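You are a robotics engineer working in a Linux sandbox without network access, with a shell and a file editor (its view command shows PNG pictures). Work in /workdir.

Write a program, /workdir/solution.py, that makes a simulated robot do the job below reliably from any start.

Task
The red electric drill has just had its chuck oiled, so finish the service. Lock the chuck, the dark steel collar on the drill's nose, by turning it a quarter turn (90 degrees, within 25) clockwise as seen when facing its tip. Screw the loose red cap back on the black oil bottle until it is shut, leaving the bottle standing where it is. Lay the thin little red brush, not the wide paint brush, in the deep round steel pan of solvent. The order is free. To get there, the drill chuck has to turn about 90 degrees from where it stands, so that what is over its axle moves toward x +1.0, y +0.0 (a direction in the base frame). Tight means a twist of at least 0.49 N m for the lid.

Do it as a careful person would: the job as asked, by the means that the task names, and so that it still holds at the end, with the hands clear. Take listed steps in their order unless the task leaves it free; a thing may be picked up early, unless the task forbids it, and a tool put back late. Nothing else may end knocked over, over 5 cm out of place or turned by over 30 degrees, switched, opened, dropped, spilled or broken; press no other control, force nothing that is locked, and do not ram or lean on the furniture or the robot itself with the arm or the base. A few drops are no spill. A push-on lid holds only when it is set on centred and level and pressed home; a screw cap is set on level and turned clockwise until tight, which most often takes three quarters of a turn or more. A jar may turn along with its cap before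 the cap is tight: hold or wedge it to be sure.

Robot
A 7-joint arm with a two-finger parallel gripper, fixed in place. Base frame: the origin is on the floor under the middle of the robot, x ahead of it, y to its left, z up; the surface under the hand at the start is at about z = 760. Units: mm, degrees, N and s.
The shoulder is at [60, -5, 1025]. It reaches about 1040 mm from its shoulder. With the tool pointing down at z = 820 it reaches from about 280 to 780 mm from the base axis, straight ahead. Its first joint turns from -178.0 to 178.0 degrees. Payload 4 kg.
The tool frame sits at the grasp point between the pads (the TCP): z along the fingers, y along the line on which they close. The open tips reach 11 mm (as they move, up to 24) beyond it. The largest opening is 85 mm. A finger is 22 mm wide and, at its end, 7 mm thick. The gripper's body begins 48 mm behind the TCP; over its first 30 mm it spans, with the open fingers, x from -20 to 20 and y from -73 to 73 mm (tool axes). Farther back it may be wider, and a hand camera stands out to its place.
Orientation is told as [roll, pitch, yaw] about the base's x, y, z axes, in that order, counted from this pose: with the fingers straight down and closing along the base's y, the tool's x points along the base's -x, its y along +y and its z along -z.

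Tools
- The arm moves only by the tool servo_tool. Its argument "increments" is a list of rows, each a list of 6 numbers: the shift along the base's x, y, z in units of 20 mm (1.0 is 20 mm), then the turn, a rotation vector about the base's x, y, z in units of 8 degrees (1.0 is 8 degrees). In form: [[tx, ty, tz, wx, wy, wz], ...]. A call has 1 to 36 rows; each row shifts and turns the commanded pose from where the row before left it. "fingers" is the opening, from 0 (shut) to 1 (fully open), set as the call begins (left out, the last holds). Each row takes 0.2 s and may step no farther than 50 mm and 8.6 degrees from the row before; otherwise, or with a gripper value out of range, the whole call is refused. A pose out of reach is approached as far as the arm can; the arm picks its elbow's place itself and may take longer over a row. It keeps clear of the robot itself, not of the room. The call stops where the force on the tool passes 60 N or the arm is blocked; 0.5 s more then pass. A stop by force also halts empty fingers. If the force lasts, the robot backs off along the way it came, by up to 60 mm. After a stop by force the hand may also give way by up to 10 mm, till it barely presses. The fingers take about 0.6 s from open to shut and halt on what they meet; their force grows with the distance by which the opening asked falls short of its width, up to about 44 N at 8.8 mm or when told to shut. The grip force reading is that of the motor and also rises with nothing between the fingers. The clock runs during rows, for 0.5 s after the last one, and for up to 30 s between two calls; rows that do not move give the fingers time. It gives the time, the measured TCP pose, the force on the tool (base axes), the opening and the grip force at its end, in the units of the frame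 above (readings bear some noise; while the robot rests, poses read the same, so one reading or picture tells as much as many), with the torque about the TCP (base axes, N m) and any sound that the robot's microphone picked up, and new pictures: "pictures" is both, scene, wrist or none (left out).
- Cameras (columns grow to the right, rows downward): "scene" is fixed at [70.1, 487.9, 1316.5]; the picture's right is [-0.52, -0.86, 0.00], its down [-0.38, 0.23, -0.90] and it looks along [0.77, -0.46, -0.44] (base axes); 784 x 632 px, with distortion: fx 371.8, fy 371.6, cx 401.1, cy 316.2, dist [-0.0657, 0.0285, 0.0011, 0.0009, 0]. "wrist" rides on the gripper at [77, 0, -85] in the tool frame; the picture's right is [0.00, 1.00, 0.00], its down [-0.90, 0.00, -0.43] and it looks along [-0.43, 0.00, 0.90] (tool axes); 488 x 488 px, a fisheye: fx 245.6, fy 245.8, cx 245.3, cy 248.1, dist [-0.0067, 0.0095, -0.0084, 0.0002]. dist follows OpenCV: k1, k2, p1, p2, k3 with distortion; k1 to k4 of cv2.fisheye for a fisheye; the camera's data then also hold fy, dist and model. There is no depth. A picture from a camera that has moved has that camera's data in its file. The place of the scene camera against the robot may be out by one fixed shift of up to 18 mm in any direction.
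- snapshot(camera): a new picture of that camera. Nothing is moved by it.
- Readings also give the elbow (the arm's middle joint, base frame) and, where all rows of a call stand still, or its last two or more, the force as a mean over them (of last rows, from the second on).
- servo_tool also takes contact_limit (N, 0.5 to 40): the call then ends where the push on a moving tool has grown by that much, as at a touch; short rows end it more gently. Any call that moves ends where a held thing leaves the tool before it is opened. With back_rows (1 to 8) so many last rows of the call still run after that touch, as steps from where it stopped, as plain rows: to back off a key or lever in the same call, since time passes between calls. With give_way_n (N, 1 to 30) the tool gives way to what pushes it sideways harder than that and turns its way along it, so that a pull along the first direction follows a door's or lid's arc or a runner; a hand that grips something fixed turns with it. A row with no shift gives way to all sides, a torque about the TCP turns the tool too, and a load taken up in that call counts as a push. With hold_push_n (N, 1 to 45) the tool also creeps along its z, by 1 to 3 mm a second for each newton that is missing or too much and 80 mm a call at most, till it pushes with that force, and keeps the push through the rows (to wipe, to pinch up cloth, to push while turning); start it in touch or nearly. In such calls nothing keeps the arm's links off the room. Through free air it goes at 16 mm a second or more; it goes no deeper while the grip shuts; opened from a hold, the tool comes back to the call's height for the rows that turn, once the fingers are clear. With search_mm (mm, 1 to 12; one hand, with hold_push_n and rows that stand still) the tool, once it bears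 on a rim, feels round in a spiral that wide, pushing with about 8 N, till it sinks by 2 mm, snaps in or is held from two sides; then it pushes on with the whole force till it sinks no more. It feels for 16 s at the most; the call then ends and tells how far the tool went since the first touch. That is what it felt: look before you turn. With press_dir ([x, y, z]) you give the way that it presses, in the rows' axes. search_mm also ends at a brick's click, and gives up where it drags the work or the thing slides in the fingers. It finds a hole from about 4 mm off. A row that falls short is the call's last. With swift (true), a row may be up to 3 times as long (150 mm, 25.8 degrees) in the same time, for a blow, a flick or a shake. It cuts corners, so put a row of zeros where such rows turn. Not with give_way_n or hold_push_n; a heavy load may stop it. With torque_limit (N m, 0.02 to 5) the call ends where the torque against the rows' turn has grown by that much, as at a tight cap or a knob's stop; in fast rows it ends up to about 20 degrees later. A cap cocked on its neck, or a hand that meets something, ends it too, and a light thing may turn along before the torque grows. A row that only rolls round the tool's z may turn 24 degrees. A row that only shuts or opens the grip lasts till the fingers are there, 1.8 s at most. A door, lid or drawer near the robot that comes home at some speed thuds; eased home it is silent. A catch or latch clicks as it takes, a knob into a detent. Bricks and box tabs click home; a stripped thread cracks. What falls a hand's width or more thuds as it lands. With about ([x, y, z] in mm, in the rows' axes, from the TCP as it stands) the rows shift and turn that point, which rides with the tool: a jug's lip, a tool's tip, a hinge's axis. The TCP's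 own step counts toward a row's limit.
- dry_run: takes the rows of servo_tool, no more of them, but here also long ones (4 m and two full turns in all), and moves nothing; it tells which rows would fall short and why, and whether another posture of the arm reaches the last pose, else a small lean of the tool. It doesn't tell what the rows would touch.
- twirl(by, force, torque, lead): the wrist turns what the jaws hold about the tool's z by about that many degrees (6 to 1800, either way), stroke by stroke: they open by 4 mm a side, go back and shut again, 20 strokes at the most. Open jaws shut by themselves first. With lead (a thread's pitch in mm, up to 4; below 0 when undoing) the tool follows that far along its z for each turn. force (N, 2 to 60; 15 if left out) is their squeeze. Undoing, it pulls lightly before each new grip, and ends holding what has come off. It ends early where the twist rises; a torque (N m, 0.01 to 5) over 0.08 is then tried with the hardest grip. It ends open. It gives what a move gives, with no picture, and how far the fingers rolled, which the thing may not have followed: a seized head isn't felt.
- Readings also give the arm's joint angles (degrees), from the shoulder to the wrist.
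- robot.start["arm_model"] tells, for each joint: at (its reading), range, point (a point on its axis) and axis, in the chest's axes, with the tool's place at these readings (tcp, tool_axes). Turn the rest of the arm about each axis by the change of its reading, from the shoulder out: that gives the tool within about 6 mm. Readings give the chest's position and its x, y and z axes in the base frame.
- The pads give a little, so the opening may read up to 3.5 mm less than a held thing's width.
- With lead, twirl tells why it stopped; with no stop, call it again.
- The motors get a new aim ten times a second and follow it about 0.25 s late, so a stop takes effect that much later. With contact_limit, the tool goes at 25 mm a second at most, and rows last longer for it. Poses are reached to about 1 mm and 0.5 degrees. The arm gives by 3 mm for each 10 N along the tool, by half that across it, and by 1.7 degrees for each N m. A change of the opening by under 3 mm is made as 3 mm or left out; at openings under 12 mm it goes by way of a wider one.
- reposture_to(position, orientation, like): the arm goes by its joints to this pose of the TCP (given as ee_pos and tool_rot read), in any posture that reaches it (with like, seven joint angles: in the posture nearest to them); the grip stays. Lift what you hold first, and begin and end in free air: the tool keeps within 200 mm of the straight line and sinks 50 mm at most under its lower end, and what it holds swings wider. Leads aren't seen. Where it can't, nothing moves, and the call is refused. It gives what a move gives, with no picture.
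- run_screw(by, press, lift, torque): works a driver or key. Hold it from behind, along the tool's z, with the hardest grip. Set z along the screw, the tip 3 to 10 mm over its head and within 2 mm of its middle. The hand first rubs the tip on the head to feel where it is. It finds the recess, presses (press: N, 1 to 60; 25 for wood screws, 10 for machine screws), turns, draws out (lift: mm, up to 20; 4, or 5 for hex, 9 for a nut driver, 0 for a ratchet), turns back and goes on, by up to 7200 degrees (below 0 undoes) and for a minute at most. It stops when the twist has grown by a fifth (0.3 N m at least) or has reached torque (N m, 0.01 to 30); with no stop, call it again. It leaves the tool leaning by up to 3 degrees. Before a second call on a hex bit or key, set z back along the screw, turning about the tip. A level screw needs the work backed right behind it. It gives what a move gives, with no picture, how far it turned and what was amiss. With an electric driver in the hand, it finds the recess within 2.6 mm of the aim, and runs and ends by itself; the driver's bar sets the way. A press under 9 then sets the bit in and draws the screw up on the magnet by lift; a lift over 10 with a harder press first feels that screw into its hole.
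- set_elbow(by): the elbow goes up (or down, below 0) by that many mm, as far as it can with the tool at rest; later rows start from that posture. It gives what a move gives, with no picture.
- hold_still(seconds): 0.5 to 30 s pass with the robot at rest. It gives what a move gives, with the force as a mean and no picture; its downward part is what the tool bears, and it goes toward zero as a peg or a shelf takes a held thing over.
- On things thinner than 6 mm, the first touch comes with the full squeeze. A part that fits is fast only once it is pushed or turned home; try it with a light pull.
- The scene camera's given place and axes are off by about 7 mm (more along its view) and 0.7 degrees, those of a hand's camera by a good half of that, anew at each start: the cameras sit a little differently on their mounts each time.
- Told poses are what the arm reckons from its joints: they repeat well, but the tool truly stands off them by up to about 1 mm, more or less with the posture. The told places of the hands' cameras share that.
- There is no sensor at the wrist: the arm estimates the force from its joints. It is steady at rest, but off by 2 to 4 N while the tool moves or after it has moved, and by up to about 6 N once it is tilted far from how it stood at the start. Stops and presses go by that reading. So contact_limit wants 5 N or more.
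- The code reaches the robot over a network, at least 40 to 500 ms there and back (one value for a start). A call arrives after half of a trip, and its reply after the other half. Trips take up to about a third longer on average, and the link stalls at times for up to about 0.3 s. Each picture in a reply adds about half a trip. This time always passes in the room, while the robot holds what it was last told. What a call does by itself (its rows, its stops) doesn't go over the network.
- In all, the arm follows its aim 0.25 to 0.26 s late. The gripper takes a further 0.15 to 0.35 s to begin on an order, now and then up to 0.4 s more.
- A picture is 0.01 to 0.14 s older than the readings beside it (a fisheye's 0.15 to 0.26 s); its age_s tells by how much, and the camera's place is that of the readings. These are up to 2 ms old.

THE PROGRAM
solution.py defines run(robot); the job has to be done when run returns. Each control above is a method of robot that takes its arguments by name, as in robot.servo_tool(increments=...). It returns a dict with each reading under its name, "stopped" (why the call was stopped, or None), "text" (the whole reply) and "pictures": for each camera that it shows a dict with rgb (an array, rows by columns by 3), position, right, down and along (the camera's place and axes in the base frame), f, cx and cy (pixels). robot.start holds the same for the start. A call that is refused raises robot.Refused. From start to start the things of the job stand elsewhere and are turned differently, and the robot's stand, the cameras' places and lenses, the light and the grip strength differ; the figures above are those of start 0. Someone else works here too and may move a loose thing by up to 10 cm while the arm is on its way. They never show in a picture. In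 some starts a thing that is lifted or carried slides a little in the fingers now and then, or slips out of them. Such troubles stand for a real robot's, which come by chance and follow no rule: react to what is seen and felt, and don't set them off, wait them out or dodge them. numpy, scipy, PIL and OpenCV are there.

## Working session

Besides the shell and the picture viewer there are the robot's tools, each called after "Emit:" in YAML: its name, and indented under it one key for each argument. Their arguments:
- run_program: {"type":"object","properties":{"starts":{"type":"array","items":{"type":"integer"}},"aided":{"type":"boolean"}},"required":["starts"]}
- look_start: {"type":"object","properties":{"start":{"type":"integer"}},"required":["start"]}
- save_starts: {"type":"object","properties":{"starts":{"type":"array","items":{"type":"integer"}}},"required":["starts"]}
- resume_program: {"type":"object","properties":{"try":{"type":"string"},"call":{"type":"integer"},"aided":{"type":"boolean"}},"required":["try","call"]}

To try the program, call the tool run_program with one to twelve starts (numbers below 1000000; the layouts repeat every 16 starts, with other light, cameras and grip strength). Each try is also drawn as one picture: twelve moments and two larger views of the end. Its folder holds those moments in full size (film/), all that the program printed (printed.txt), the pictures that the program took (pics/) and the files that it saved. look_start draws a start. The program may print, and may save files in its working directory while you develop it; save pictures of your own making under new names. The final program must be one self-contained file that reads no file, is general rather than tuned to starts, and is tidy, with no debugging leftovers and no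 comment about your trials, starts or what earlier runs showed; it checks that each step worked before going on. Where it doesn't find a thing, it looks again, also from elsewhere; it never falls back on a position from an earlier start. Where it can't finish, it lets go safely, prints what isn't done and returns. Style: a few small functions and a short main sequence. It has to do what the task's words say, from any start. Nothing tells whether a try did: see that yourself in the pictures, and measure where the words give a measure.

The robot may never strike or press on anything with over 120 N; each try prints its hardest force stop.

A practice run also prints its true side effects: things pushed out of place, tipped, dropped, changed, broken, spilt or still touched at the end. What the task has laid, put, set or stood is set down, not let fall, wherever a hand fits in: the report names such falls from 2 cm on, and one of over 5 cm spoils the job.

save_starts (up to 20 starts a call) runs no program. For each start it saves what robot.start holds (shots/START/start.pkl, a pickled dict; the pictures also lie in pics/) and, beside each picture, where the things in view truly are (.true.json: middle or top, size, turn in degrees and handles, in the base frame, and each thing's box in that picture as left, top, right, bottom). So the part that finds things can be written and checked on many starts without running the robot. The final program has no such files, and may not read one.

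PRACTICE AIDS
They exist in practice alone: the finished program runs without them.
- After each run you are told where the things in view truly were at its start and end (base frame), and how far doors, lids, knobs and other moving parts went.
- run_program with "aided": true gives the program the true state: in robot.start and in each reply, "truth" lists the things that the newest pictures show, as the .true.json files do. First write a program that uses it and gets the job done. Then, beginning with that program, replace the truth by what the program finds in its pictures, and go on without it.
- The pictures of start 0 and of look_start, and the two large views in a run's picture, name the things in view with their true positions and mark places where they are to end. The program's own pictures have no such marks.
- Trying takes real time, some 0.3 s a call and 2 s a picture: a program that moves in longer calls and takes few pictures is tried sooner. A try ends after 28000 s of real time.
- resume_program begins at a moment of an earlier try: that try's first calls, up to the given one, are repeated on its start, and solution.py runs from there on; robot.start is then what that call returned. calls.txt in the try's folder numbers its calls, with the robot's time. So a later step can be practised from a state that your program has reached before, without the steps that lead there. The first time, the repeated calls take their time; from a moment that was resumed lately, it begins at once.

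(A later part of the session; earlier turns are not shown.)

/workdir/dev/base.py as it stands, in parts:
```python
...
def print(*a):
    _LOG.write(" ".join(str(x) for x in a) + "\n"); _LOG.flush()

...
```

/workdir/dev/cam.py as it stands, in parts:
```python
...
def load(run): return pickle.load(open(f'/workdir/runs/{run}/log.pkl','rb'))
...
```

```bash
cd /workdir/dev && cat tasks.py debug.py build.sh
```

```text
# ---------------------------------------------------------------- the cap

def over(bench, place, height, yaw, back=30.0):
    """A pose above a place, drawn back so that the fingers do not hide it."""
    return Pose(at(place.p, bench.floor + height) + heading(yaw) * back, yaw)


def find_bottle(bench):
    """Look at the bottle from four sides; tell the middle of its top and whether the cap is on it."""
    for _ in range(3):
        expected, views = bench.where(BOTTLE), []
        middle = middle_yaw(expected.p)
        for roll in sorted((-135, -45, 45, 135), reverse=bench.arm.pose.yaw > middle):
            bench.travel(over(bench, expected, TRAVEL, middle + roll))
            views.append(bench.view())
        place = bench.spot(BOTTLE, views)
        crown = lathe((0, 6), (0, 12)) + place.p + UP * (CAP_SEAT + CAP_HEIGHT)
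        capped = np.median([sample(view.red, view.project(crown)) for view in views]) > 0.35
        outline, height = ((redder_inside, CAP_SHAPE), CAP_SEAT) if capped else ((any_edge, NECK_SHAPE), NECK_HEIGHT)
        top, score = best_fit(lambda q, gap: outline_score([outline], views, q, gap=gap),
                              place.p + UP * height, (3, 3, 5))
        LOG("top", capped, top.round(1), round(score, 2))
        if apart(place.p, expected.p) < 15 and apart(top, place.p) < 4 and score > 0.25:
            return top, capped
    raise Trouble("the bottle's top is not seen clearly")


def take_cap(bench):
    """Grip the cap twice, a quarter turn apart, which centres it under the wrist."""
    arm, opening = bench.arm, 62

    def grips(place):
        p = place.p + UP * CAP_HOLD
        options = [[Pose(p, middle_yaw(p) + roll), Pose(p, middle_yaw(p) + roll + 90)] for roll in range(-150, 61, 15)]
        return bench.roomiest(options, opening, [BOTTLE, CHUCK, PAN, BRUSH])

    arm.grip(opening)
    place, _ = bench.look_at(CAP, lambda place: grips(place)[0].backed(75))
    first, second = grips(place)
    bench.travel(first.backed(30))
    if bench.lower(first) > 3:
        raise Trouble("something is in the way of the cap")
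    arm.settle(first)
    bench.clasp(CAP, 2 * CAP_RADIUS)
    arm.grip(opening)
    arm.move(second)
    arm.settle(second, within=0.3)
    bench.clasp(CAP, 2 * CAP_RADIUS)
    bench.taken_at = second
    del bench.places[CAP.name]


def cap_in_hand(view):
    """Where the picture shows the middle of the held cap's rim, in the tool frame."""
    r, g, b = cv2.split(view.colour)
    red = r - np.maximum(g, b)
    red /= np.percentile(red, 99.5)

    def score(q, gap):
        steps, _ = edge_steps(view, red, view.tool.p + (CAP_SHAPE * [1, 1, -1] + q) @ view.tool.R.T, gap)
        return np.mean(np.tanh(-2 * steps))

    rim, quality = best_fit(score, (0, 0, CAP_HOLD), (12, 2, 14))
    LOG("in hand", rim.round(1), round(quality, 2))
    if quality < 0.3:
        raise Trouble("the cap does not sit well in the fingers")
    return rim * [1, 0, 1]


def seat_cap(bench, seat, bias):
    """Dab the cap on the neck along a spiral until it sinks, allowing for any slide in the fingers."""
    arm = bench.arm
    bench.travel(seat.backed(CAP_HOLD + 36))
    for dab in range(26):
        rim = cap_in_hand(bench.view()) - bias
        LOG("seat", dab, rim.round(1), round(arm.pose.p[2] - rim[2] - seat.p[2], 1))
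        if arm.pose.p[2] - rim[2] < seat.p[2] + 6:
            return
        seated = seat.moved(heading(137.5 * dab) * 0.65 * np.sqrt(dab) - seat.R @ rim)
        above = seated.backed(NECK_DEPTH + 4)
        clear = arm.pose.backed(max(above.p[2] - arm.pose.p[2], 0))
        arm.follow(clear, above, seated.backed(-4), step=3, contact_limit=6)
    raise Trouble("the cap does not go onto the neck")


def put_cap_on(bench, neck):
    take_cap(bench)
    bias = cap_in_hand(bench.view()) - UP * (bench.arm.pose.p[2] - bench.floor)
    yaw = middle_yaw(neck) + 135
    bench.travel(over(bench, bench.where(BOTTLE), TRAVEL, yaw))
    view = bench.view()
    seen, score = best_fit(lambda q, gap: any_edge(view, NECK_SHAPE + at(q, neck[2]), gap), neck[:2], (6, 6))
    LOG("neck again", seen.round(1), round(score, 2))
    if score < 0.25 or apart(seen, neck) > 3:
        neck, _ = find_bottle(bench)
    seat_cap(bench, Pose(at(neck, bench.floor + CAP_SEAT), yaw), bias)
    bench.taken_at = None
    bench.let_go()


def grip_cap(bench, top, roll):
    pose = Pose(top + UP * (CAP_HOLD - 1), middle_yaw(top) + roll)
    bench.arm.grip(58)
    bench.travel(pose.backed(45))
    if bench.lower(pose) > 4:
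        raise Trouble("something is in the way of the cap")
    bench.arm.settle(pose, within=0.4)
    bench.clasp(CAP, 2 * CAP_RADIUS)


def bottle_turn(bench):
    """How far the bottle, held by its cap, stands turned from how it stood at first."""
    view = bench.view()
    feet = [at(view.tool.p, bench.floor) + [x, y, 0] for x in (-3, 0, 3) for y in (-3, 0, 3)]
    score, angle = max((light_edge(view, placed(BOTTLE_SHAPE, foot, bench.bottle_yaw + angle), 3), angle)
                       for foot in feet for angle in range(-90, 90, 2))
    LOG("bottle turn", angle, round(score, 2))
    return angle


def screw_down(bench):
    """Turn the cap in brisk strokes, pressing the bottle to the bench, and undo any turn of the bottle.

    The bottle's friction holds it until the cap is tight, so strokes that drag it along show that it is.
    """
    arm = bench.arm
    lowest = arm.pose.p[2] - 9
    turned = bottle_turn(bench)
    for _ in range(12):
        if bench.drags and abs(turned) > 5:
            arm.move(arm.pose.turned(UP * -turned, arm.pose.p))
            turned = bottle_turn(bench)
        if bench.drags >= DRAGS or arm.pose.yaw < middle_yaw(arm.pose.p) - 112 or arm.pose.p[2] < lowest:
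            return
        arm.rest(4, hold_push_n=SCREW_PUSH)
        stopped = arm.servo([[0, 0, 0, 0, 0, -12]] * 4, hold_push_n=SCREW_PUSH, torque_limit=SCREW_TORQUE)
        if stopped and "torque" not in stopped:
            raise Trouble("screwing was cut short: " + stopped)
        arm.rest(6, hold_push_n=2)
        before, turned = turned, bottle_turn(bench)
        if stopped or turned < before - 15:
            bench.drags += 1


def shut_bottle(bench):
    for _ in range(8):
        top, capped = find_bottle(bench)
        yaw = bench.where(BOTTLE).yaw
        if not capped or bench.bottle_yaw is None:
            bench.bottle_yaw, bench.drags = yaw, 0
        if not capped:
            put_cap_on(bench, top)
        elif bench.drags < DRAGS or abs(wrap(yaw - bench.bottle_yaw, 180)) > 10:
            grip_cap(bench, top, -65 if bench.drags else 150)
            screw_down(bench)
            bench.let_go()
        else:
            return
    raise Trouble("the cap does not get tight")


# ---------------------------------------------------------------- the chuck

def chuck_pose(place, pitch, roll):
    """A grip on the chuck, leant towards the drill's body by pitch and rolled round its axle."""
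    axle = heading(place.yaw)
    middle = place.p + UP * CHUCK_HEIGHT + axle * 3
    upright = Pose(middle, wrist_yaw(middle, place.yaw + 180), np.cross(UP, axle) * pitch)
    return upright.backed(10).turned(axle * roll, middle)


def plan_stroke(bench, place):
    """The pitch, first roll and sweep of a long stroke that is within reach and clear of the bottle."""
    def merit(stroke):
        pitch, first, sweep = stroke
        poses = [chuck_pose(place, pitch, first + sweep * part) for part in (0, 0.25, 0.5, 0.75, 1)]
        way = [poses[2].backed(back).moved(UP * rise) for back, rise in ((60, 0), (130, 0), (130, 60))]
        room = bench.clearance(poses + way, CHUCK_OPENING, [BOTTLE, CHUCK, PAN])
        overreach = max(max(pose.stretch() for pose in poses + way[:1]) - WRIST_REACH, 0)
        return min(room, 18) - 5 * overreach + 0.2 * sweep - 0.1 * pitch - 0.01 * abs(first + sweep / 2)

    return max([(pitch, first, sweep) for pitch in (0, 4, 8, 11) for sweep in (45, 30, 18)
                for first in range(-35, 36 - sweep, 5)], key=merit)


def lock_chuck(bench):
    arm = bench.arm

    def vantage(place):
        pitch, first, sweep = plan_stroke(bench, place)
        return chuck_pose(place, pitch, first + sweep / 2).backed(130)

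    arm.grip(CHUCK_OPENING)
    place, _ = bench.look_at(CHUCK, vantage)
    pitch, first, sweep = plan_stroke(bench, place)
    LOG("stroke", pitch, first, sweep)
    roll = first + sweep / 2

    def roll_to(goal, **options):
        rolls = np.linspace(roll, goal, int(abs(goal - roll) / 5) + 2)[1:]
        arm.move(*[chuck_pose(place, pitch, angle) for angle in rolls], **options)
        return goal

    arm.move(chuck_pose(place, pitch, roll).backed(45))
    if bench.lower(chuck_pose(place, pitch, roll)) > 3:
        raise Trouble("something is in the way of the chuck")
    while bench.chuck_angle < 85:
        roll = roll_to(first)
        arm.settle(chuck_pose(place, pitch, roll))
        bench.clasp(CHUCK, 36)
        gripped = arm.pose.R
        try:
            roll = roll_to(first + min(sweep, 90 - bench.chuck_angle), torque_limit=0.6)
        finally:
            rolled = Rotation.from_matrix(arm.pose.R @ gripped.T).as_rotvec(degrees=True)
            bench.chuck_angle += rolled @ heading(place.yaw)
        LOG("chuck", round(bench.chuck_angle, 1))
        arm.grip(CHUCK_OPENING)
    roll_to(first + sweep / 2)
    arm.move(vantage(place).within_reach())
    if apart(bench.spot(CHUCK, [bench.view()]).p, place.p) > 10:
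        raise Trouble("the drill has shifted")


# ---------------------------------------------------------------- the brush

def pan_grip(bench, pan, overhang=0.0):
    """The roomiest pose that lays the brush, whose middle is some way along the tool's x, on the pan's floor."""
    yaws = middle_yaw(pan.p) + np.arange(-150, 151, 30)
    options = [[Pose(pan.p + UP * 28 + heading(yaw) * overhang, yaw)] for yaw in yaws]
    return bench.roomiest(options, 30, [BOTTLE, CHUCK])[0]


def inspect_pan(bench):
    return bench.look_at(PAN, lambda pan: over(bench, pan, 150, pan_grip(bench, pan).yaw, back=40))


def brush_in_pan(bench):
    pan, view = inspect_pan(bench)
    return locate(BRUSH, [view], bench.floor + 5, around(pan.p, 50)) is not None


def take_brush(bench):
    """Pinch the handle where there is room, the tips just off the bench; tell the overhang along the tool's x."""
    arm, opening, others = bench.arm, 32, [BOTTLE, CHUCK, PAN, CAP]

    def grip(p, yaw):
        options = [[Pose(p + UP * finger_reach(opening), wrist_yaw(p, yaw + flip))] for flip in (0, 180)]
        return bench.roomiest(options, opening, others)[0]

    arm.grip(opening)
    handle, view = bench.look_at(BRUSH, lambda handle: grip(*handle).backed(110))
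    head = max((handle.yaw, handle.yaw + 180),
               key=lambda yaw: outline_score([(any_edge, BRUSH_HEAD)], [view], handle.p, yaw))
    middle = handle.p + heading(head) * 20
    shifts = [shift for shift in BRUSH_GRIPS if shift not in bench.blocked_grips] or BRUSH_GRIPS
    poses = {shift: grip(middle + heading(head) * shift, head) for shift in shifts}
    shift = max(shifts, key=lambda shift: min(bench.room([poses[shift]], opening, others), 10))
    pose = poses[shift]
    LOG("brush grip", pose.p.round(1), round(head), shift, round(bench.room([pose], opening, others)))
    bench.travel(pose.backed(PAN_HEIGHT))
    if bench.lower(pose, beyond=8) > 5:
        bench.blocked_grips.append(shift)
        raise Trouble("something is in the way of the brush")
    arm.move(arm.pose.backed(2.5))
    bench.clasp(BRUSH, 10)
    bench.taken_at = arm.pose
    return (middle - pose.p) @ pose.R[:, 0]


def soak_brush(bench):
    arm = bench.arm
    if brush_in_pan(bench):
        return
    overhang = take_brush(bench)
    pan, _ = inspect_pan(bench)
    pose = pan_grip(bench, pan, overhang)
    bench.travel(pose.backed(PAN_HEIGHT + 5))
    if bench.lower(pose, beyond=8) > 10:
        raise Trouble("the brush does not get down to the pan's floor")
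    bench.taken_at = None
    arm.move(arm.pose.backed(1.5))
    bench.let_go()
    if not brush_in_pan(bench):
        raise Trouble("the brush is not in the pan")


# ---------------------------------------------------------------- the job

def succeeds(step, bench):
    try:
        step(bench)
        return True
    except (Trouble, bench.arm.robot.Refused) as trouble:
        print(f"{step.__name__}: {trouble}")
        LOG("TROUBLE", trouble)
        return False


def attempt(step, bench, tries=5):
    """Try a step until it has worked, letting go and looking over the bench afresh after each trouble."""
    for _ in range(tries):
        if succeeds(step, bench):
            return True
        succeeds(Bench.let_go, bench)
        succeeds(Bench.survey, bench)
    return False


def run(robot):
    bench = Bench(robot)
    succeeds(Bench.unfold, bench)
    jobs = {"the bottle is not shut": shut_bottle, "the chuck is not locked": lock_chuck,
            "the brush is not in the pan": soak_brush}
    undone = [lack for lack, step in jobs.items() if not attempt(step, bench)]
    succeeds(Bench.park, bench)
    print("Not done: " + "; ".join(undone) if undone else "The service is finished.")


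import pickle, time, traceback
_S = dict(t=0.0, f=None, meta=[], truth={})
def LOG(*a):
    _S["f"].write("%6.1f %s\n" % (_S["t"], " ".join(str(x) for x in a))); _S["f"].flush()
class _Spy:
    def __init__(self, robot): self._r = robot; self.start = robot.start; self.Refused = robot.Refused; self.n = 0; self.last = None
    def __getattr__(self, name):
        def call(**k):
            self.n += 1
            r = getattr(self._r, name)(**k)
            for t in r.get("truth", []) or []: _S["truth"][t["name"]] = t
            if name == "snapshot":
                pic = r["pictures"][k["camera"]]
                _S["meta"].append(dict(n=self.n, pic={a: b for a, b in pic.items() if a != "rgb"}, jpg=cv2.imencode(".png", pic["rgb"])[1], reply=self.last, truth=dict(_S["truth"])))
                T = {t["name"]: t for t in r.get("truth", []) or []}
                LOG("  [%d] pic %d" % (self.n, len(_S["meta"]) - 1), *["%s%s/%s" % (n.split()[-1], [int(c) for c in T[n]["centre"]], T[n].get("yaw", T[n].get("now"))) for n in ("motor oil bottle", "lid", "drill chuck", "small grease brush", "parts wash pan") if n in T])
                return r
            self.last = {a: b for a, b in r.items() if a not in ("pictures", "truth")}
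            _S["t"] = r["time_s"]
            o = {a: (round(b, 2) if isinstance(b, float) else b) for a, b in k.items() if a != "increments"}
            extra = r["text"].split("sound")[1][:60].replace("\n", " ") if "sound" in r["text"] else ""
            LOG("  [%d]" % self.n, len(k.get("increments", [])), o or "", "p", r["ee_pos"], r["tool_rot"], "F", r["contact_force"], "Tz", r["torque"][2], "w", r["width"], "g", r["gripper_force"], "j7", r["joint angles"][6], (r["stopped"] or "")[:70], extra)
            return r
        return call
_run = run
def run(robot):
    _S["f"] = open("log.txt", "w")
    try:
        _run(_Spy(robot))
    except Exception:
        LOG(traceback.format_exc()); raise
    finally:
        pickle.dump(_S["meta"], open("meta.pkl", "wb"))
#!/bin/bash
# build.sh [final]
cd /workdir/dev
cat head.py arm.py camera.py fit.py find.py bench.py tasks.py > /tmp/all.py
if [ "$1" = final ]; then grep -v '^\s*LOG(' /tmp/all.py > ../solution.py; else cat /tmp/all.py debug.py $EXTRA > ../solution.py; fi
python3 -m py_compile ../solution.py && wc -l ../solution.py
```

```bash
cd /workdir/dev && cat camera.py fit.py find.py
```

```text
# ---------------------------------------------------------------- camera

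def sample(image, uv):
    """Bilinear look-up of an image at an array of pixel positions."""
    flat = np.asarray(uv, np.float32).reshape(-1, uv.shape[-2], 2)
    values = cv2.remap(image, flat, None, cv2.INTER_LINEAR, borderMode=cv2.BORDER_CONSTANT)
    return values.reshape(uv.shape[:-1] + image.shape[2:])


class View:
    """A picture of the wrist camera, corrected for its mounting and for its tint, which the bench shows."""

    def __init__(self, picture, tool, opening, mount, tint):
        self.tool, self.opening = tool, opening
        self.focal = np.array([picture["f"], picture["fy"]])
        self.centre = np.array([picture["cx"], picture["cy"]])
        self.dist = np.array(picture["dist"], float)
        axes = np.array([picture["right"], picture["down"], picture["along"]], float).T
        self.told = np.array(picture["position"], float), Rotation.from_matrix(axes).as_matrix()
        self.remount(mount)
        self.free = self.past_the_hand(picture["rgb"].shape)
        rgb = cv2.GaussianBlur(picture["rgb"].astype(np.float32), (0, 0), 0.6)
        grey = np.median(rgb[self.free > 0], axis=0)
        self.tint = grey / grey.mean() if tint is None else tint
        self.colour = rgb / (self.tint * grey.mean()).astype(np.float32)
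        r, g, b = cv2.split(self.colour)
        self.light = np.log((r + g + b) / 3 + 0.08)
        self.red = (r - np.maximum(g, b)) / (r + 0.15)
        self.yellow = (np.minimum(r, g) - b) / (g + 0.15)

    def remount(self, mount):
        """Apply a shift and a turn, both in the camera's own axes, to its told pose."""
        eye, axes = self.told
        self.eye, self.axes = eye + axes @ mount[:3], axes @ turn(mount[3:6])

    def bend(self, angle):
        return 1 + np.polyval(self.dist[::-1], angle ** 2) * angle ** 2

    def project(self, points):
        q = (points - self.eye) @ self.axes
        off = np.hypot(q[..., 0], q[..., 1]) + 1e-9
        angle = np.minimum(np.arctan2(off, q[..., 2]), 1.5)
        return q[..., :2] * (angle * self.bend(angle) / off)[..., None] * self.focal + self.centre

    def rays(self, uv):
        m = (uv - self.centre) / self.focal
        angle = off = np.hypot(m[..., 0], m[..., 1]) + 1e-9
        for _ in range(4):
            angle = off / self.bend(angle)
        return np.concatenate([m * (np.sin(angle) / off)[..., None], np.cos(angle)[..., None]], -1) @ self.axes.T

    def on_plane(self, uv, z):
        rays = self.rays(uv)
        return self.eye + rays * ((z - self.eye[2]) / rays[..., 2])[..., None]

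    def past_the_hand(self, shape):
        """Mask of the pixels that show the room, and not the gripper or the lens's rim."""
        rays = self.rays(np.dstack(np.meshgrid(np.arange(shape[1]), np.arange(shape[0]))))
        in_lens = rays @ self.axes[:, 2] > np.cos(np.radians(61))
        eye, rays = (self.eye - self.tool.p) @ self.tool.R, rays @ self.tool.R
        front = eye + rays * ((14 - eye[0]) / np.minimum(rays[..., 0], -1e-6))[..., None]
        back = eye + rays * ((-14 - eye[0]) / np.minimum(rays[..., 0], -1e-6))[..., None]
        beyond = front[..., 2] > finger_reach(self.opening) + 6
        between = (np.abs(back[..., 1]) < self.opening / 2 - 4) & (front[..., 2] > -26)
        return (in_lens & (beyond | between)).astype(np.float32)


def finger_reach(opening):
    """How far the finger tips reach beyond the TCP."""
    return 24 - 13 * (min(max(opening, 0), FULL_OPENING) / FULL_OPENING) ** 2.6


class Grid:
    """A level raster onto which pictures are mapped."""

    def __init__(self, low, high, cell, z):
        self.low, self.cell, self.z = np.array(low, float), cell, z
        x, y = np.meshgrid(np.arange(low[0], high[0], cell), np.arange(low[1], high[1], cell))
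        self.points = np.dstack([x, y, np.full_like(x, z)]).astype(float)

    def map(self, view, image):
        return sample(image, view.project(self.points))

    def place(self, cells):
        xy = self.low + np.asarray(cells, float) * self.cell
        return np.concatenate([xy, np.full(xy.shape[:-1] + (1,), self.z)], -1)


def grain(view, grid):
    """The bench's grain as seen from straight above, and where it is seen well."""
    light = grid.map(view, view.light)
    steep = (view.eye[2] - grid.z) / np.linalg.norm(grid.points - view.eye, axis=2) > 0.6
    plain = (grid.map(view, view.free) > 0.99) & steep & (grid.map(view, view.red) < 0.2) & (light > -0.9)
    detail = cv2.GaussianBlur(light, (0, 0), 1.0) - cv2.GaussianBlur(light, (0, 0), 5.0)
    return np.tanh(detail * 8), cv2.blur(plain.astype(np.float32), (31, 31)) > 0.97


def match_grain(first, second, search, half=14):
    """Pairs of cells at which two maps of the grain show the same spot."""
    both = (first[1] & second[1]).astype(np.uint8)
    edge = half + search
    both[:edge] = both[-edge:] = both[:, :edge] = both[:, -edge:] = 0
    corners = cv2.goodFeaturesToTrack(first[0], 90, 0.01, 14, mask=both, blockSize=15)
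    pairs = []
    for x, y in ([] if corners is None else corners[:, 0].astype(int)):
        fit = cv2.matchTemplate(second[0][y - edge:y + edge + 1, x - edge:x + edge + 1],
                                first[0][y - half:y + half + 1, x - half:x + half + 1], cv2.TM_CCOEFF_NORMED)
        _, best, _, (i, j) = cv2.minMaxLoc(fit)
        if best > 0.6 and 0 < i < 2 * search and 0 < j < 2 * search:
            sub = [(a - c) / (2 * (a - 2 * b + c) - 1e-9) for a, b, c in (fit[j, i - 1:i + 2], fit[j - 1:j + 2, i])]
            pairs.append([[x, y], [x + i - search + sub[0], y + j - search + sub[1]]])
    return np.reshape(pairs, (-1, 2, 2))


def calibrate(views, bench):
    """The camera's mounting error and the bench's height that make all views of the grain agree."""
    start = np.r_[np.zeros(6), bench]
    best, spread = start, np.array([3, 3, 7, 0.4, 0.4, 0.4, 20])
    for search in (16, 4):
        grid = Grid(WORK_AREA[0], WORK_AREA[1], 1.6, best[6])
        maps = [grain(view, grid) for view in views]
        ties = []
        for i, a in enumerate(views):
            for j, b in enumerate(views[:i]):
                spots = grid.place(match_grain(maps[i], maps[j], search))
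                ties.append((a, a.project(spots[:, 0]), b, b.project(spots[:, 1])))

        def gaps(x):
            for view in views:
                view.remount(x)
            return np.vstack([a.on_plane(u, x[6]) - b.on_plane(v, x[6]) for a, u, b, v in ties])[:, :2]

        for scale in (4.0, 0.7):
            best = least_squares(lambda x: np.r_[gaps(x).ravel(), (x - start) / spread], best,
                                 loss="cauchy", f_scale=scale, x_scale=spread).x
        agreeing = int(np.sum(np.linalg.norm(gaps(best), axis=1) < 1.5))
    return best[:6], best[6], agreeing


# ---------------------------------------------------------------- fitting outlines

def rings(*sections, count=32):
    """Points on level sections, each given as (height, half length, half width, squareness)."""
    angle = np.linspace(0, 2 * np.pi, count, endpoint=False)
    c, s = np.cos(angle), np.sin(angle)
    return np.vstack([np.c_[a * np.sign(c) * np.abs(c) ** (2 / n), b * np.sign(s) * np.abs(s) ** (2 / n), 0 * c + z]
                      for z, a, b, n in sections])


def lathe(*profile):
    """Points on a round body along z, given as (height, radius) pairs."""
    return rings(*[(z, r, r, 2) for z, r in profile])


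def placed(points, origin, yaw=0.0):
    c, s = np.cos(np.radians(yaw)), np.sin(np.radians(yaw))
    return points @ np.array([[c, s, 0], [-s, c, 0], [0, 0, 1]]) + origin


def edge_steps(view, image, points, gap, count=96):
    """How the image changes, going outwards, along the convex outline of some points, and where that is seen."""
    hull = cv2.convexHull(view.project(points).astype(np.float32))[:, 0]
    sides = np.roll(hull, -1, axis=0) - hull
    lengths = np.linalg.norm(sides, axis=1) + 1e-6
    ends = np.cumsum(lengths)
    way = (np.arange(count) + 0.5) / count * ends[-1]
    k = np.searchsorted(ends, way)
    along = sides[k] / lengths[k, None]
    spots = hull[k] + along * (way - ends[k] + lengths[k])[:, None]
    outward = along[:, ::-1] * [1, -1]
    probes = spots + np.array([-gap, -gap / 2, gap / 2, gap])[:, None, None] * outward
    values = sample(image, probes)
    return (values[2] + values[3] - values[0] - values[1]) / 2, sample(view.free, probes).min(axis=0)


def darker_inside(view, points, gap):
    steps, seen = edge_steps(view, view.light, points, gap)
    return np.mean(np.tanh(steps * 1.5) * seen)


def light_edge(view, points, gap):
    steps, seen = edge_steps(view, view.light, points, gap)
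    return np.mean(np.tanh(np.abs(steps) * 1.5) * seen)


def redder_inside(view, points, gap):
    steps, seen = edge_steps(view, view.red, points, gap)
    return np.mean(np.tanh(-steps * 2) * seen)


def any_edge(view, points, gap):
    light, seen = edge_steps(view, view.light, points, gap)
    yellow, _ = edge_steps(view, view.yellow, points, gap)
    return np.mean(np.tanh(2 * np.hypot(light, 1.5 * yellow)) * seen)


def best_fit(score, guess, doubt):
    """The parameters within some doubt of a guess with the best score(parameters, gap), and that score."""
    guess, doubt = np.array(guess, float), np.array(doubt, float)
    x = differential_evolution(lambda y: -score(y, 4.0), list(zip(guess - doubt, guess + doubt)), popsize=12,
                               maxiter=25, tol=0.02, seed=0, polish=False).x
    result = minimize(lambda y: -score(y, 1.5), x, method="Nelder-Mead",
                      options=dict(initial_simplex=np.vstack([x, x + np.eye(len(x))]), xatol=0.05, fatol=1e-4))
    return result.x, -result.fun


# ---------------------------------------------------------------- finding things

def strip(x0, x1, y0, y1):
    return lambda x, y: (x0 <= x) & (x <= x1) & (y0 <= abs(y)) & (abs(y) <= y1)


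def band(r0, r1):
    return lambda x, y: (r0 <= np.hypot(x, y)) & (np.hypot(x, y) <= r1)


def lying(points, height):
    """A round body laid on its side, with its axis along x."""
    return points[:, ::-1] + UP * height


Place = namedtuple("Place", "p yaw")

# pattern: (colour, height, region, weight) as seen from above, tried at each of the yaws
# doubt: how far off in x, y and yaw the pattern's match may be
# outlines: (kind of edge, points) for the exact fit
# least: the scores of pattern and outlines under which the thing counts as not found
# solids: (from x, to x, half width, corner radius, height) to keep the hand away from
Kind = namedtuple("Kind", "name pattern yaws doubt outlines least solids")

CAP_SHAPE = lathe((0, CAP_RADIUS), (CAP_HEIGHT - 2, CAP_RADIUS), (CAP_HEIGHT, CAP_RADIUS - 2))
BOTTLE_SHAPE = rings((0, 58, 27, 4.5), (152, 58, 27, 4.5), (NECK_HEIGHT, NECK_RADIUS, NECK_RADIUS, 2))
NECK_SHAPE = lathe((0, NECK_RADIUS))
BRUSH_HEAD = lying(lathe((60, 7), (101, 8)), 5)

CAP = Kind(
    "cap",
    [("red", 11, band(0, 16), 1), ("red", 11, band(32, 44), -3)],
    [0], (8, 8, 1), [(redder_inside, CAP_SHAPE)], (0.45, 0.17), [(-20, 20, 20, 20, CAP_HEIGHT)])
BRUSH = Kind(
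    "brush",
    [("red", 5, strip(-60, 60, 0, 4), 1), ("red", 5, strip(-60, 60, 13, 22), -3)],
    range(0, 180, 6), (8, 8, 6), [(redder_inside, lying(lathe((-60, 5), (60, 5)), 5))], (0.25, 0.1),
    [(-101, 101, 8, 0, 10)])
PAN = Kind(
    "pan",
    [("yellow", 31, band(0, 90), 1), ("yellow", 31, band(110, 135), -1)],
    [0], (20, 20, 1), [(any_edge, lathe((PAN_HEIGHT, PAN_RADIUS)))], (0.25, 0.18),
    [(-120, 120, 120, 120, PAN_HEIGHT)])
BOTTLE = Kind(
    "bottle",
    [("dark", z, strip(-50, 50, 0, 22), 0.25) for z in (15, 80, 145)]
    + [("dark", 205, band(0, 16), 0.25), ("red", 220, band(0, 16), 0.4),
       ("dark", 145, band(85, 115), -0.5), ("yellow", 80, band(0, 30), -1)],
    range(0, 180, 15), (25, 25, 90), [(light_edge, BOTTLE_SHAPE)], (0.3, 0.17),
    [(-59, 59, 29, 18, 170), (-42, 42, 25, 20, 195), (-20, 20, 20, 20, 228)])
CHUCK = Kind(
    "chuck",
    [("red", 33, strip(50, 210, 0, 38), 1), ("red", 33, strip(-40, 34, 0, 60), -1),
     ("red", 33, strip(40, 105, 42, 65), -1), ("dark", 33, strip(-25, 38, 0, 13), 0.3)],
    range(0, 360, 8), (42, 42, 26),
    [(darker_inside, lying(lathe((-36, 3), (-17, 15.6), (-10, 18), (12, 17), (40, 21)), CHUCK_HEIGHT)),
     (redder_inside, lying(lathe((47, 27), (80, 30), (108, 38), (204, 38)), CHUCK_HEIGHT))],
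    (0.45, 0.08), [(42, 100, 30, 0, 62), (100, 206, 42, 0, 67), (130, 200, 145, 0, 55)])
KINDS = [BOTTLE, CAP, CHUCK, PAN, BRUSH]


def colour_map(views, grid, colour):
    """How much of a colour the views agree to see in each cell of a grid."""
    total, weight = 0.0, 0.3
    for view in views:
        image = {"red": (view.red - 0.12) / 0.25, "yellow": (view.yellow - 0.04) / 0.1,
                 "dark": (-view.light - 0.3) / 0.5}[colour]
        uv = view.project(grid.points)
        steep = (view.eye[2] - grid.z) / np.linalg.norm(grid.points - view.eye, axis=2) > 0.3
        seen = sample(view.free, uv) * steep
        total, weight = total + sample(np.clip(image, 0, 1), uv) * seen, weight + seen
    return (total / weight).astype(np.float32)


def search(kind, views, floor, area, cell=3.0, span=72):
    """The score, x, y and yaw of the best match of a thing's colour pattern in an area."""
    low, high = np.array(area[0]) - cell * span, np.array(area[1]) + cell * span
    maps = {(colour, z): colour_map(views, Grid(low, high, cell, floor + z), colour)
            for colour, z, _, _ in kind.pattern}
    x, y = np.meshgrid(*[np.arange(-span, span + 1) * cell] * 2)
    best = []
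    for yaw in kind.yaws:
        c, s, _ = heading(yaw)
        match = 0.0
        for colour, z, region, weight in kind.pattern:
            mask = region(c * x + s * y, c * y - s * x).astype(np.float32)
            match = match + weight * cv2.matchTemplate(maps[colour, z], mask, cv2.TM_CCORR) / mask.sum()
        _, peak, _, cells = cv2.minMaxLoc(match)
        best.append((peak, *(np.array(area[0]) + np.array(cells) * cell), yaw))
    return max(best)


def outline_score(outlines, views, origin, yaw=0.0, gap=1.5):
    return np.mean([edge(view, placed(points, origin, yaw), gap) for view in views for edge, points in outlines])


def locate(kind, views, floor, area):
    """The place of a thing as some views show it, or None."""
    match, *guess = search(kind, views, floor, area)
    fit, score = best_fit(lambda q, gap: outline_score(kind.outlines, views, at(q, floor), q[2], gap),
                          guess, kind.doubt)
    LOG("locate", kind.name, len(views), np.round(fit, 1), round(match, 2), round(score, 2))
    return Place(at(fit, floor), fit[2]) if match > kind.least[0] and score > kind.least[1] else None


def around(p, radius):
    return p[:2] - radius, p[:2] + radius
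```

```bash
cd /workdir && grep -l "search_mm" dev/*.py 2>/dev/null; grep -l "search_mm" runs/*/log.txt 2>/dev/null | head -20; ls dev; ls runs | tail -50; cat dev/thread.py | head -60
```

```text
arm.py
audit.py
base.py
bench.py
bench_bottle.py
build.sh
cal.pkl
cam.py
camera.py
collect.py
data.py
debug.py
e1.py
e2.py
e3.py
e4.py
e5.py
ends.py
final_v1.py
final_v2.py
final_v3.py
find.py
fit.py
head.py
lg
mont.py
mounts.pkl
mounts.py
pantest.py
pv.py
rep.py
sheet.py
slides.py
t1.py
tasks.py
thread.py
x1.py
x2.py
x3.py
x4.py
x5.py
015_start23
015_start24
015_start26
015_start27
015_start29
015_start31
016_start18
016_start19
016_start21
016_start29
017_start100
017_start101
017_start102
017_start103
017_start104
017_start105
017_start106
017_start107
017_start108
017_start109
017_start110
017_start111
018_start101
019_start107
020_start2000
020_start2001
020_start2002
020_start2003
020_start3108
020_start3109
020_start3110
020_start3111
020_start4216
020_start4217
020_start4218
020_start4219
021_start4219
021_start51020
021_start51021
021_start51022
021_start51023
021_start62000
021_start62001
021_start62002
021_start62003
021_start73012
021_start73013
021_start73014
022_start73013
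023_start73013
"""Thread angle in unaided runs from the tool yaws of the saved pictures and the reported end yaws."""
import sys,glob,json,numpy as np
def angle(run,b0,b1,lid):
    J=[json.load(open(f)) for f in sorted(glob.glob(f'/workdir/runs/{run}/pics/*_wrist.json'))]
    yaw=lambda j:np.degrees(np.arctan2(j['right'][1],j['right'][0]))
    # the picture taken with the cap gripped on the bench is the lowest one before the bottle is worked on
    ks=[k for k,j in enumerate(J) if j['position'][2]<880]
    k=ks[0]
    seat=-90+yaw(J[k+1])-yaw(J[k])
    dabs=0
    for j in J[k+2:]:
        if abs((yaw(j)-yaw(J[k+1])+180)%360-180)<3: dabs+=1
        else: break
    return round(((seat-b0)-(lid-b1))%360), dabs-1
if __name__=='__main__':
    for line in sys.stdin:
        run,b0,b1,lid=line.split()
        print(run,*angle(run,float(b0),float(b1),float(lid)))
```

```bash
cd /workdir && sed -n 1,260p runs/021_start73013/log.txt | cut -c1-200 | awk 'NR<=110 || NR>=165' | head -170
```

```text
sed: can't read runs/021_start73013/log.txt: No such file or directory
```

```bash
cd /workdir && grep -l "search" runs/*/calls.txt runs/*/printed.txt 2>/dev/null | head; ls runs | head -80 | tr '\n' ' '; echo; ls runs/021_start73013; cat runs/021_start73013/printed.txt; sed -n 55,145p runs/021_start73013/calls.txt | cut -c1-160; cat dev/x4.py; cat dev/x5.py
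```

```text
002_start1 003_start1 004_start1 005_start1 006_start1 007_start1 007_start17 007_start33 007_start49 007_start65 007_start81 008_start2 009_start7 010_start0 010_start1 010_start10 010_start11 010_start12 010_start13 010_start14 010_start15 010_start3 010_start5 010_start6 010_start9 011_start1 011_start14 012_start4 012_start8 013_start4 013_start8 014_start0 014_start12 014_start14 014_start2 014_start3 014_start5 014_start6 014_start9 015_start16 015_start18 015_start19 015_start20 015_start21 015_start22 015_start23 015_start24 015_start26 015_start27 015_start29 015_start31 016_start18 016_start19 016_start21 016_start29 017_start100 017_start101 017_start102 017_start103 017_start104 017_start105 017_start106 017_start107 017_start108 017_start109 017_start110 017_start111 018_start101 019_start107 020_start2000 020_start2001 020_start2002 020_start2003 020_start3108 020_start3109 020_start3110 020_start3111 020_start4216 020_start4217 020_start4218 
calls.txt
film
film.png
pics
printed.txt
solution.py
shut_bottle: the cap does not go onto the neck
shut_bottle: the cap does not go onto the neck
shut_bottle: the bottle is not where it was
shut_bottle: the bottle is not where it was
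shut_bottle: the bottle is not where it was
Not done: the bottle is not shut
55 95.6 s servo_tool
56 95.9 s snapshot
57 97.6 s servo_tool
58 98.5 s servo_tool
59 98.8 s snapshot
60 102.2 s servo_tool
61 103.1 s servo_tool
62 103.3 s snapshot
63 106.3 s servo_tool
64 107.2 s servo_tool
65 107.4 s snapshot
66 110.4 s servo_tool
67 111.3 s servo_tool
68 111.5 s snapshot
69 114.5 s servo_tool
70 115.4 s servo_tool
71 115.7 s snapshot
72 118.5 s servo_tool
73 119.5 s servo_tool
74 119.7 s snapshot
75 122.9 s servo_tool
76 123.8 s servo_tool
77 124.0 s snapshot
78 127.1 s servo_tool
79 128.0 s servo_tool
80 128.2 s snapshot
81 131.4 s servo_tool
82 132.4 s servo_tool
83 132.6 s snapshot
84 135.7 s servo_tool
85 136.6 s servo_tool
86 136.8 s snapshot
87 140.0 s servo_tool
88 140.9 s servo_tool
89 141.1 s snapshot
90 144.3 s servo_tool
91 145.2 s servo_tool
92 145.5 s snapshot
93 148.6 s servo_tool
94 149.5 s servo_tool
95 149.7 s snapshot
96 152.8 s servo_tool
97 153.8 s servo_tool
98 154.0 s snapshot
99 157.1 s servo_tool
100 158.0 s servo_tool
101 158.3 s snapshot
102 161.3 s servo_tool
103 162.2 s servo_tool
104 162.5 s snapshot
105 165.7 s servo_tool
106 166.6 s servo_tool
107 166.9 s snapshot
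108 170.0 s servo_tool
109 170.9 s servo_tool
110 171.2 s snapshot
111 174.3 s servo_tool
112 175.3 s servo_tool
113 175.5 s snapshot
114 178.7 s servo_tool
115 179.6 s servo_tool
116 179.8 s snapshot
117 182.9 s servo_tool
118 183.8 s servo_tool
119 184.1 s snapshot
120 187.3 s servo_tool
121 188.2 s servo_tool
122 188.4 s snapshot
123 191.6 s servo_tool
124 192.5 s servo_tool
125 192.8 s snapshot
126 195.9 s servo_tool
127 196.8 s servo_tool
128 197.1 s snapshot
129 200.3 s servo_tool
130 201.2 s servo_tool
131 201.5 s snapshot
132 204.7 s servo_tool
133 205.7 s servo_tool
134 205.9 s snapshot
135 209.3 s servo_tool
136 212.6 s servo_tool
137 215.7 s servo_tool
138 217.1 s servo_tool
139 218.2 s servo_tool
140 221.8 s servo_tool
141 222.7 s servo_tool
142 222.9 s snapshot
143 226.8 s servo_tool
144 227.8 s servo_tool
145 228.0 s snapshot

def run(robot):
    _S["f"] = open("log.txt", "w"); robot = _Spy(robot)
    bench = Bench(robot); arm = bench.arm
    def st(tag):
        T = {t["name"]: t for t in arm.reply.get("truth", [])}
        b, l, c = T.get("motor oil bottle"), T.get("lid"), T.get("drill chuck")
        LOG("#", tag, "yaw %.1f z %.1f Fz %.0f Tz %.2f" % (arm.pose.yaw, arm.pose.p[2], arm.reply["contact_force"][2], arm.reply["torque"][2]), b and l and (b["centre"], b["yaw"], (l["yaw"] - b["yaw"]) % 360), c and c["centre"])
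    try:
        bench.unfold()
        top, capped = find_bottle(bench)
        put_cap_on(bench, top)
        top, capped = find_bottle(bench)
        grip_cap(bench, top, 150)
        arm.rest(4, hold_push_n=15, pictures="wrist"); st("seat")
        arm.servo([[0, 0, 0, 0, 0, -12]] * 19, hold_push_n=15)
        arm.rest(6, hold_push_n=2, pictures="wrist"); st("run")
        chuck = bench.places["chuck"].p
        yaw = _S["truth"]["motor oil bottle"]["yaw"]
        here = arm.pose
        goal = Pose(at((chuck[0] + 42, chuck[1] - 36 - 29 - 3), here.p[2]), here.yaw - wrap(yaw, 180))
        arm.move(here.moved(UP * 12), step=4); st("lift")
        arm.move(goal.moved(UP * 12), step=6)
        arm.move(goal, step=3)
        arm.rest(6, hold_push_n=20, pictures="wrist"); st("down")
        for i in range(60):
            arm.servo([[0, 0, 0, 0, 0, -1]], hold_push_n=20, pictures="wrist"); st("step")
            if abs(arm.reply["torque"][2]) > 1.2: break
        for i in range(25):
            arm.servo([[0, 0, 0, 0, 0, 1]], hold_push_n=20, pictures="wrist"); st("back")
        bench.let_go()
    except Exception:
        LOG(traceback.format_exc())

def run(robot):
    _S["f"] = open("log.txt", "w"); robot = _Spy(robot)
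    arm = Arm(robot); yaw = arm.pose.yaw
    def st():
        T = {t["name"]: t for t in arm.reply.get("truth", [])}
        return [(T[n]["centre"][:2], T[n]["yaw"], T[n]["tilt"]) for n in ("motor oil bottle", "lid") if n in T]
    try:
        for theta in (8, 13):
          for r, angle in [(0, 0)] + [(1.6, a) for a in range(45, 360, 90)] + [(3, a) for a in range(0, 360, 45)]:
            seated = Pose(np.array([626.4, 271.0, 993.5]) + heading(yaw + 90 + angle) * r, yaw)
            level = seated.backed(15)
            mouth, u = level.p - UP * 25.5, level.R[:, 1]
            tilted = level.turned(np.cross(UP, u) * theta, mouth)
            arm.move(tilted.moved(5 * u + 12 * UP), step=8)
            s = arm.follow(tilted.moved(5 * u - 0.5 * UP), tilted.moved(-2.5 * u - UP), level.moved(-2.5 * u - 4 * UP), seated.backed(-3), step=2, contact_limit=10, pictures="wrist")
            LOG("#", theta, r, angle, "left %.1f" % (arm.pose.p[2] - 993.5), "lean %.0f" % np.linalg.norm(arm.pose.lean), arm.reply["contact_force"], (s or "")[8:17], st())
            arm.move(arm.pose.moved(UP * (1020 - arm.pose.p[2])), step=4)
        arm.rest(pictures="wrist"); LOG("#", st())
    except Exception:
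        LOG(traceback.format_exc())
```

```bash
cd /workdir && cat > dev/dabs.py <<'EOF'
import sys,glob,json,numpy as np
for run in sorted(glob.glob('/workdir/runs/0[12][0-9]_start*')):
    if int(run.split('/')[-1][:3]) not in (17,20,21) and len(sys.argv)<2: continue
    if len(sys.argv)>1 and run.split('/')[-1][:3] not in sys.argv[1:]: continue
    J=[json.load(open(f)) for f in sorted(glob.glob(f'{run}/pics/*_wrist.json'))]
    yaw=lambda j:np.degrees(np.arctan2(j['right'][1],j['right'][0]))
    ks=[k for k,j in enumerate(J) if j['position'][2]<880]
    if not ks: continue
    k=ks[0]; seq=[]
    for j in J[k+2:]:
        if abs((yaw(j)-yaw(J[k+1])+180)%360-180)<3: seq.append(j)
        else: break
    n=len(seq)-2
    if n<0: print(run[-16:],'-'); continue
    a=np.radians(137.5*n); r=0.65*np.sqrt(n)
    off=r*np.array([np.cos(a),np.sin(a)]); R=np.array(seq[0]['right'][:2]); R/=np.linalg.norm(R); X=np.array([-R[1],R[0]])
    print(run.split('/')[-1], int(run.split('start')[1])%16, 'dab',n,'base',off.round(1),'tool x,y',round(off@X,1),round(off@R,1), np.round(seq[-1]['position']))
EOF
python3 dev/dabs.py
```

```text
017_start100 4 dab 1 base [-0.5  0.4] tool x,y 0.6 0.1 [ 599.  173. 1119.]
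017_start101 5 dab 7 base [-0.8 -1.5] tool x,y 0.2 -1.7 [ 582.  286. 1117.]
017_start102 6 dab 1 base [-0.5  0.4] tool x,y 0.6 0.2 [ 519.  243. 1120.]
017_start103 7 dab 1 base [-0.5  0.4] tool x,y 0.6 0.2 [ 619.  228. 1116.]
017_start104 8 dab 5 base [ 1.2 -0.8] tool x,y -1.4 -0.1 [ 600.  218. 1118.]
017_start105 9 dab 1 base [-0.5  0.4] tool x,y 0.6 0.2 [ 581.  222. 1118.]
017_start106 10 dab 1 base [-0.5  0.4] tool x,y 0.6 0.2 [ 526.  193. 1116.]
017_start107 11 dab 1 base [-0.5  0.4] tool x,y 0.6 0.2 [ 528.  203. 1119.]
017_start108 12 dab 1 base [-0.5  0.4] tool x,y 0.6 0.3 [ 550.  331. 1120.]
017_start109 13 dab 1 base [-0.5  0.4] tool x,y 0.6 0.2 [ 569.  238. 1118.]
017_start110 14 dab 1 base [-0.5  0.4] tool x,y 0.6 0.2 [ 563.  239. 1119.]
017_start111 15 dab 2 base [ 0.1 -0.9] tool x,y -0.5 -0.8 [ 606.  204. 1119.]
020_start2000 0 dab 5 base [ 1.2 -0.8] tool x,y -1.4 -0.2 [ 604.  249. 1118.]
020_start2001 1 dab 1 base [-0.5  0.4] tool x,y 0.6 0.2 [ 573.  224. 1119.]
020_start2002 2 dab 1 base [-0.5  0.4] tool x,y 0.6 0.2 [ 530.  194. 1117.]
020_start2003 3 dab 1 base [-0.5  0.4] tool x,y 0.6 0.2 [ 560.  225. 1120.]
020_start3108 4 dab 1 base [-0.5  0.4] tool x,y 0.6 0.1 [ 599.  173. 1118.]
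020_start3109 5 dab 1 base [-0.5  0.4] tool x,y 0.6 0.3 [ 584.  286. 1117.]
020_start3110 6 dab 1 base [-0.5  0.4] tool x,y 0.6 0.2 [ 519.  244. 1117.]
020_start3111 7 dab 1 base [-0.5  0.4] tool x,y 0.6 0.2 [ 618.  228. 1116.]
020_start4216 8 dab 1 base [-0.5  0.4] tool x,y 0.6 0.2 [ 598.  218. 1118.]
ns/020_start4217 -
020_start4218 10 dab 1 base [-0.5  0.4] tool x,y 0.6 0.2 [ 528.  192. 1118.]
020_start4219 11 dab 1 base [-0.5  0.4] tool x,y 0.6 0.2 [ 527.  202. 1119.]
021_start4219 11 dab 1 base [-0.5  0.4] tool x,y 0.6 0.2 [ 529.  203. 1119.]
021_start51020 12 dab 1 base [-0.5  0.4] tool x,y 0.6 0.3 [ 551.  330. 1119.]
021_start51021 13 dab 2 base [ 0.1 -0.9] tool x,y -0.4 -0.8 [ 569.  239. 1118.]
021_start51022 14 dab 1 base [-0.5  0.4] tool x,y 0.6 0.2 [ 560.  239. 1119.]
021_start51023 15 dab 1 base [-0.5  0.4] tool x,y 0.6 0.2 [ 606.  203. 1118.]
021_start62000 0 dab 1 base [-0.5  0.4] tool x,y 0.6 0.2 [ 603.  249. 1117.]
021_start62001 1 dab 1 base [-0.5  0.4] tool x,y 0.6 0.2 [ 574.  224. 1118.]
021_start62002 2 dab 1 base [-0.5  0.4] tool x,y 0.6 0.2 [ 529.  194. 1119.]
021_start62003 3 dab 3 base [0.7 0.9] tool x,y -0.3 1.1 [ 562.  226. 1119.]
021_start73012 4 dab 1 base [-0.5  0.4] tool x,y 0.6 0.1 [ 600.  174. 1117.]
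021_start73013 5 dab 24 base [1.6 2.8] tool x,y -0.6 3.1 [ 558.  300. 1092.]
021_start73014 6 dab 1 base [-0.5  0.4] tool x,y 0.6 0.2 [ 519.  243. 1119.]
```

```bash
cd /workdir && cat dev/pv.py; cat dev/sheet.py; cat dev/rep.py; cat dev/lg; grep '#' runs/022_start73013/log.txt | cut -c1-170 | head -70
```

```text
"""Views rebuilt from the saved pictures of any run."""
import sys,glob,json,numpy as np
sys.path.insert(0,'/workdir')
import solution as S
from PIL import Image
At=np.array([[0,1,0],[-0.9,0,-0.43],[-0.43,0,0.9]]).T
def files(run):
    return sorted([f for f in glob.glob(f'/workdir/runs/{run}/pics/*_wrist.json')],key=lambda f:int(f.split('/')[-1].split('_')[0]))
def tool(j):
    A=np.array([j['right'],j['down'],j['along']]).T
    R=S.Rotation.from_matrix(A@np.linalg.inv(At)).as_matrix()
    return S.Pose.of(np.array(j['position'])-R@[77,0,-85],R,0)
def view(f,opening=32,mount=np.zeros(6),tint=None):
    j=json.load(open(f)); j['rgb']=np.array(Image.open(f[:-5]+'.png').convert('RGB'))
    return S.View(j,tool(j),opening,mount,tint)
PANS={0:(620,-160),1:(587,-175),2:(578,-90),3:(572,-248),4:(661,-99),5:(553,-14),6:(744,14),7:(580,-60),8:(662,-55),9:(617,-120),10:(578,-175),11:(690,6),12:(538,-1),13:(652,-64),14:(644,-38),15:(677,-72)}
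def pan_views(run):
    pan=np.array(PANS[int(run.split('start')[1])%16],float)
    for f in files(run):
        t=tool(json.load(open(f)))
        if abs(t.p[2]-910)<6 and abs(S.apart(t.p,pan)-40)<12: yield f,pan
import sys,glob
from PIL import Image, ImageDraw
run=sys.argv[1]; idx=eval(sys.argv[2]); W=int(sys.argv[3]) if len(sys.argv)>3 else 320
fs=sorted(glob.glob(f'/workdir/runs/{run}/pics/*wrist.png'),key=lambda f:int(f.split('/')[-1].split('_')[0]))
print(len(fs))
fs=[fs[i] for i in idx]
cols=min(len(fs),1280//W)
im=Image.new('RGB',(cols*W,((len(fs)+cols-1)//cols)*W))
for i,f in enumerate(fs):
    c=Image.open(f).convert('RGB').resize((W,W)); ImageDraw.Draw(c).text((4,4),f.split('/')[-1],fill=(255,255,0)); im.paste(c,((i%cols)*W,(i//cols)*W))
im.save('/tmp/sheet.png')
import sys,re,pickle,numpy as np
for run in sys.argv[1:]:
    L=open(f'/workdir/runs/{run}/log.txt').read().splitlines()
    print('==',run)
    rel0=None;rel=None;last=None;tot=0;out=[];brush=None
    for l in L:
        m=re.search(r'bottle\[(\d+), (-?\d+), (\d+)\]/(-?[\d.]+) lid\[(\d+), (-?\d+), (\d+)\]/(-?[\d.]+)',l)
        if m and 970<int(m.group(7))<981 and abs(int(m.group(1))-int(m.group(5)))<4:
            r=float(m.group(8))-float(m.group(4))
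            if last is not None: tot+=-((r-last+180)%360-180)
            last=r
            if not out or out[-1]!=round(tot): out.append(round(tot))
        b=re.search(r'brush(\[.*?\]/-?[\d.]+)',l)
        if b: brush=b.group(1)
        if re.search(r'TROUBLE|Traceback| seat |brush grip|crack|thud|click',l): print('  ',l[:150])
    print('   thread',out,'brush',brush)
#!/bin/bash
grep -v '^ *[0-9.]* *  \[[0-9]*\] [0-9]' /workdir/runs/$1/log.txt | cut -c1-${2:-200}
  99.8 # [{'name': 'motor oil bottle', 'centre': [627.0, 270.0, 871.0], 'size': [117.0, 58.0, 223.0], 'yaw': -10.0, 'tilt': 0, 'foot_top_z': [760.0, 983.0]}, {'name': 'li
 118.3 # ..(-0.5,-1.5) ..(-1.8,-1.0) ..(0.1,-1.7) ..(-0.2,-1.5) ..(0.5,-1.5) ..(0.6,-1.8) ..(2.2,-1.4)
 136.0 # ..(-1.7,-0.4) ..(-1.5,-1.0) ..(0.2,-1.9) ..(-0.5,-0.7) ..(0.9,-1.0) ..(0.5,-0.7) ..(2.0,-1.3)
 154.2 # ..(-2.1,-0.1) ..(-1.0,-0.8) ..(-0.7,-0.6) ..(0.9,-0.2) ..(-0.5,-0.3) ..(1.7,-1.0) ..(1.4,-0.2)
 173.7 # ..(-1.3,-0.1) IN(-1.5,-0.1) IN(-0.6,0.4) ..(0.5,-0.1) ..(0.4,0.0) ..(1.1,-0.6) ..(1.4,0.5)
 194.1 # IN(-1.2,0.7) IN(-1.5,0.3) ..(-0.1,0.6) IN(-0.1,0.4) ..(-0.2,0.2) ..(1.6,0.6) ..(1.7,0.7)
 213.6 # ..(-2.1,0.7) IN(-1.2,0.5) ..(-0.7,1.4) ..(0.4,1.2) ..(0.5,0.5) ..(1.6,1.9) ..(1.5,0.6)
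 233.8 # ..(-2.3,1.6) IN(-0.4,1.5) ..(-0.6,1.9) IN(-0.1,1.4) ..(0.2,0.7) ..(1.5,1.8) ..(1.5,1.2)
 236.8 # [{'name': 'motor oil bottle', 'centre': [627.0, 270.0, 871.0], 'size': [117.0, 58.0, 223.0], 'yaw': -10.0, 'tilt': 0, 'foot_top_z': [760.0, 983.0]}, {'name': 'li
```

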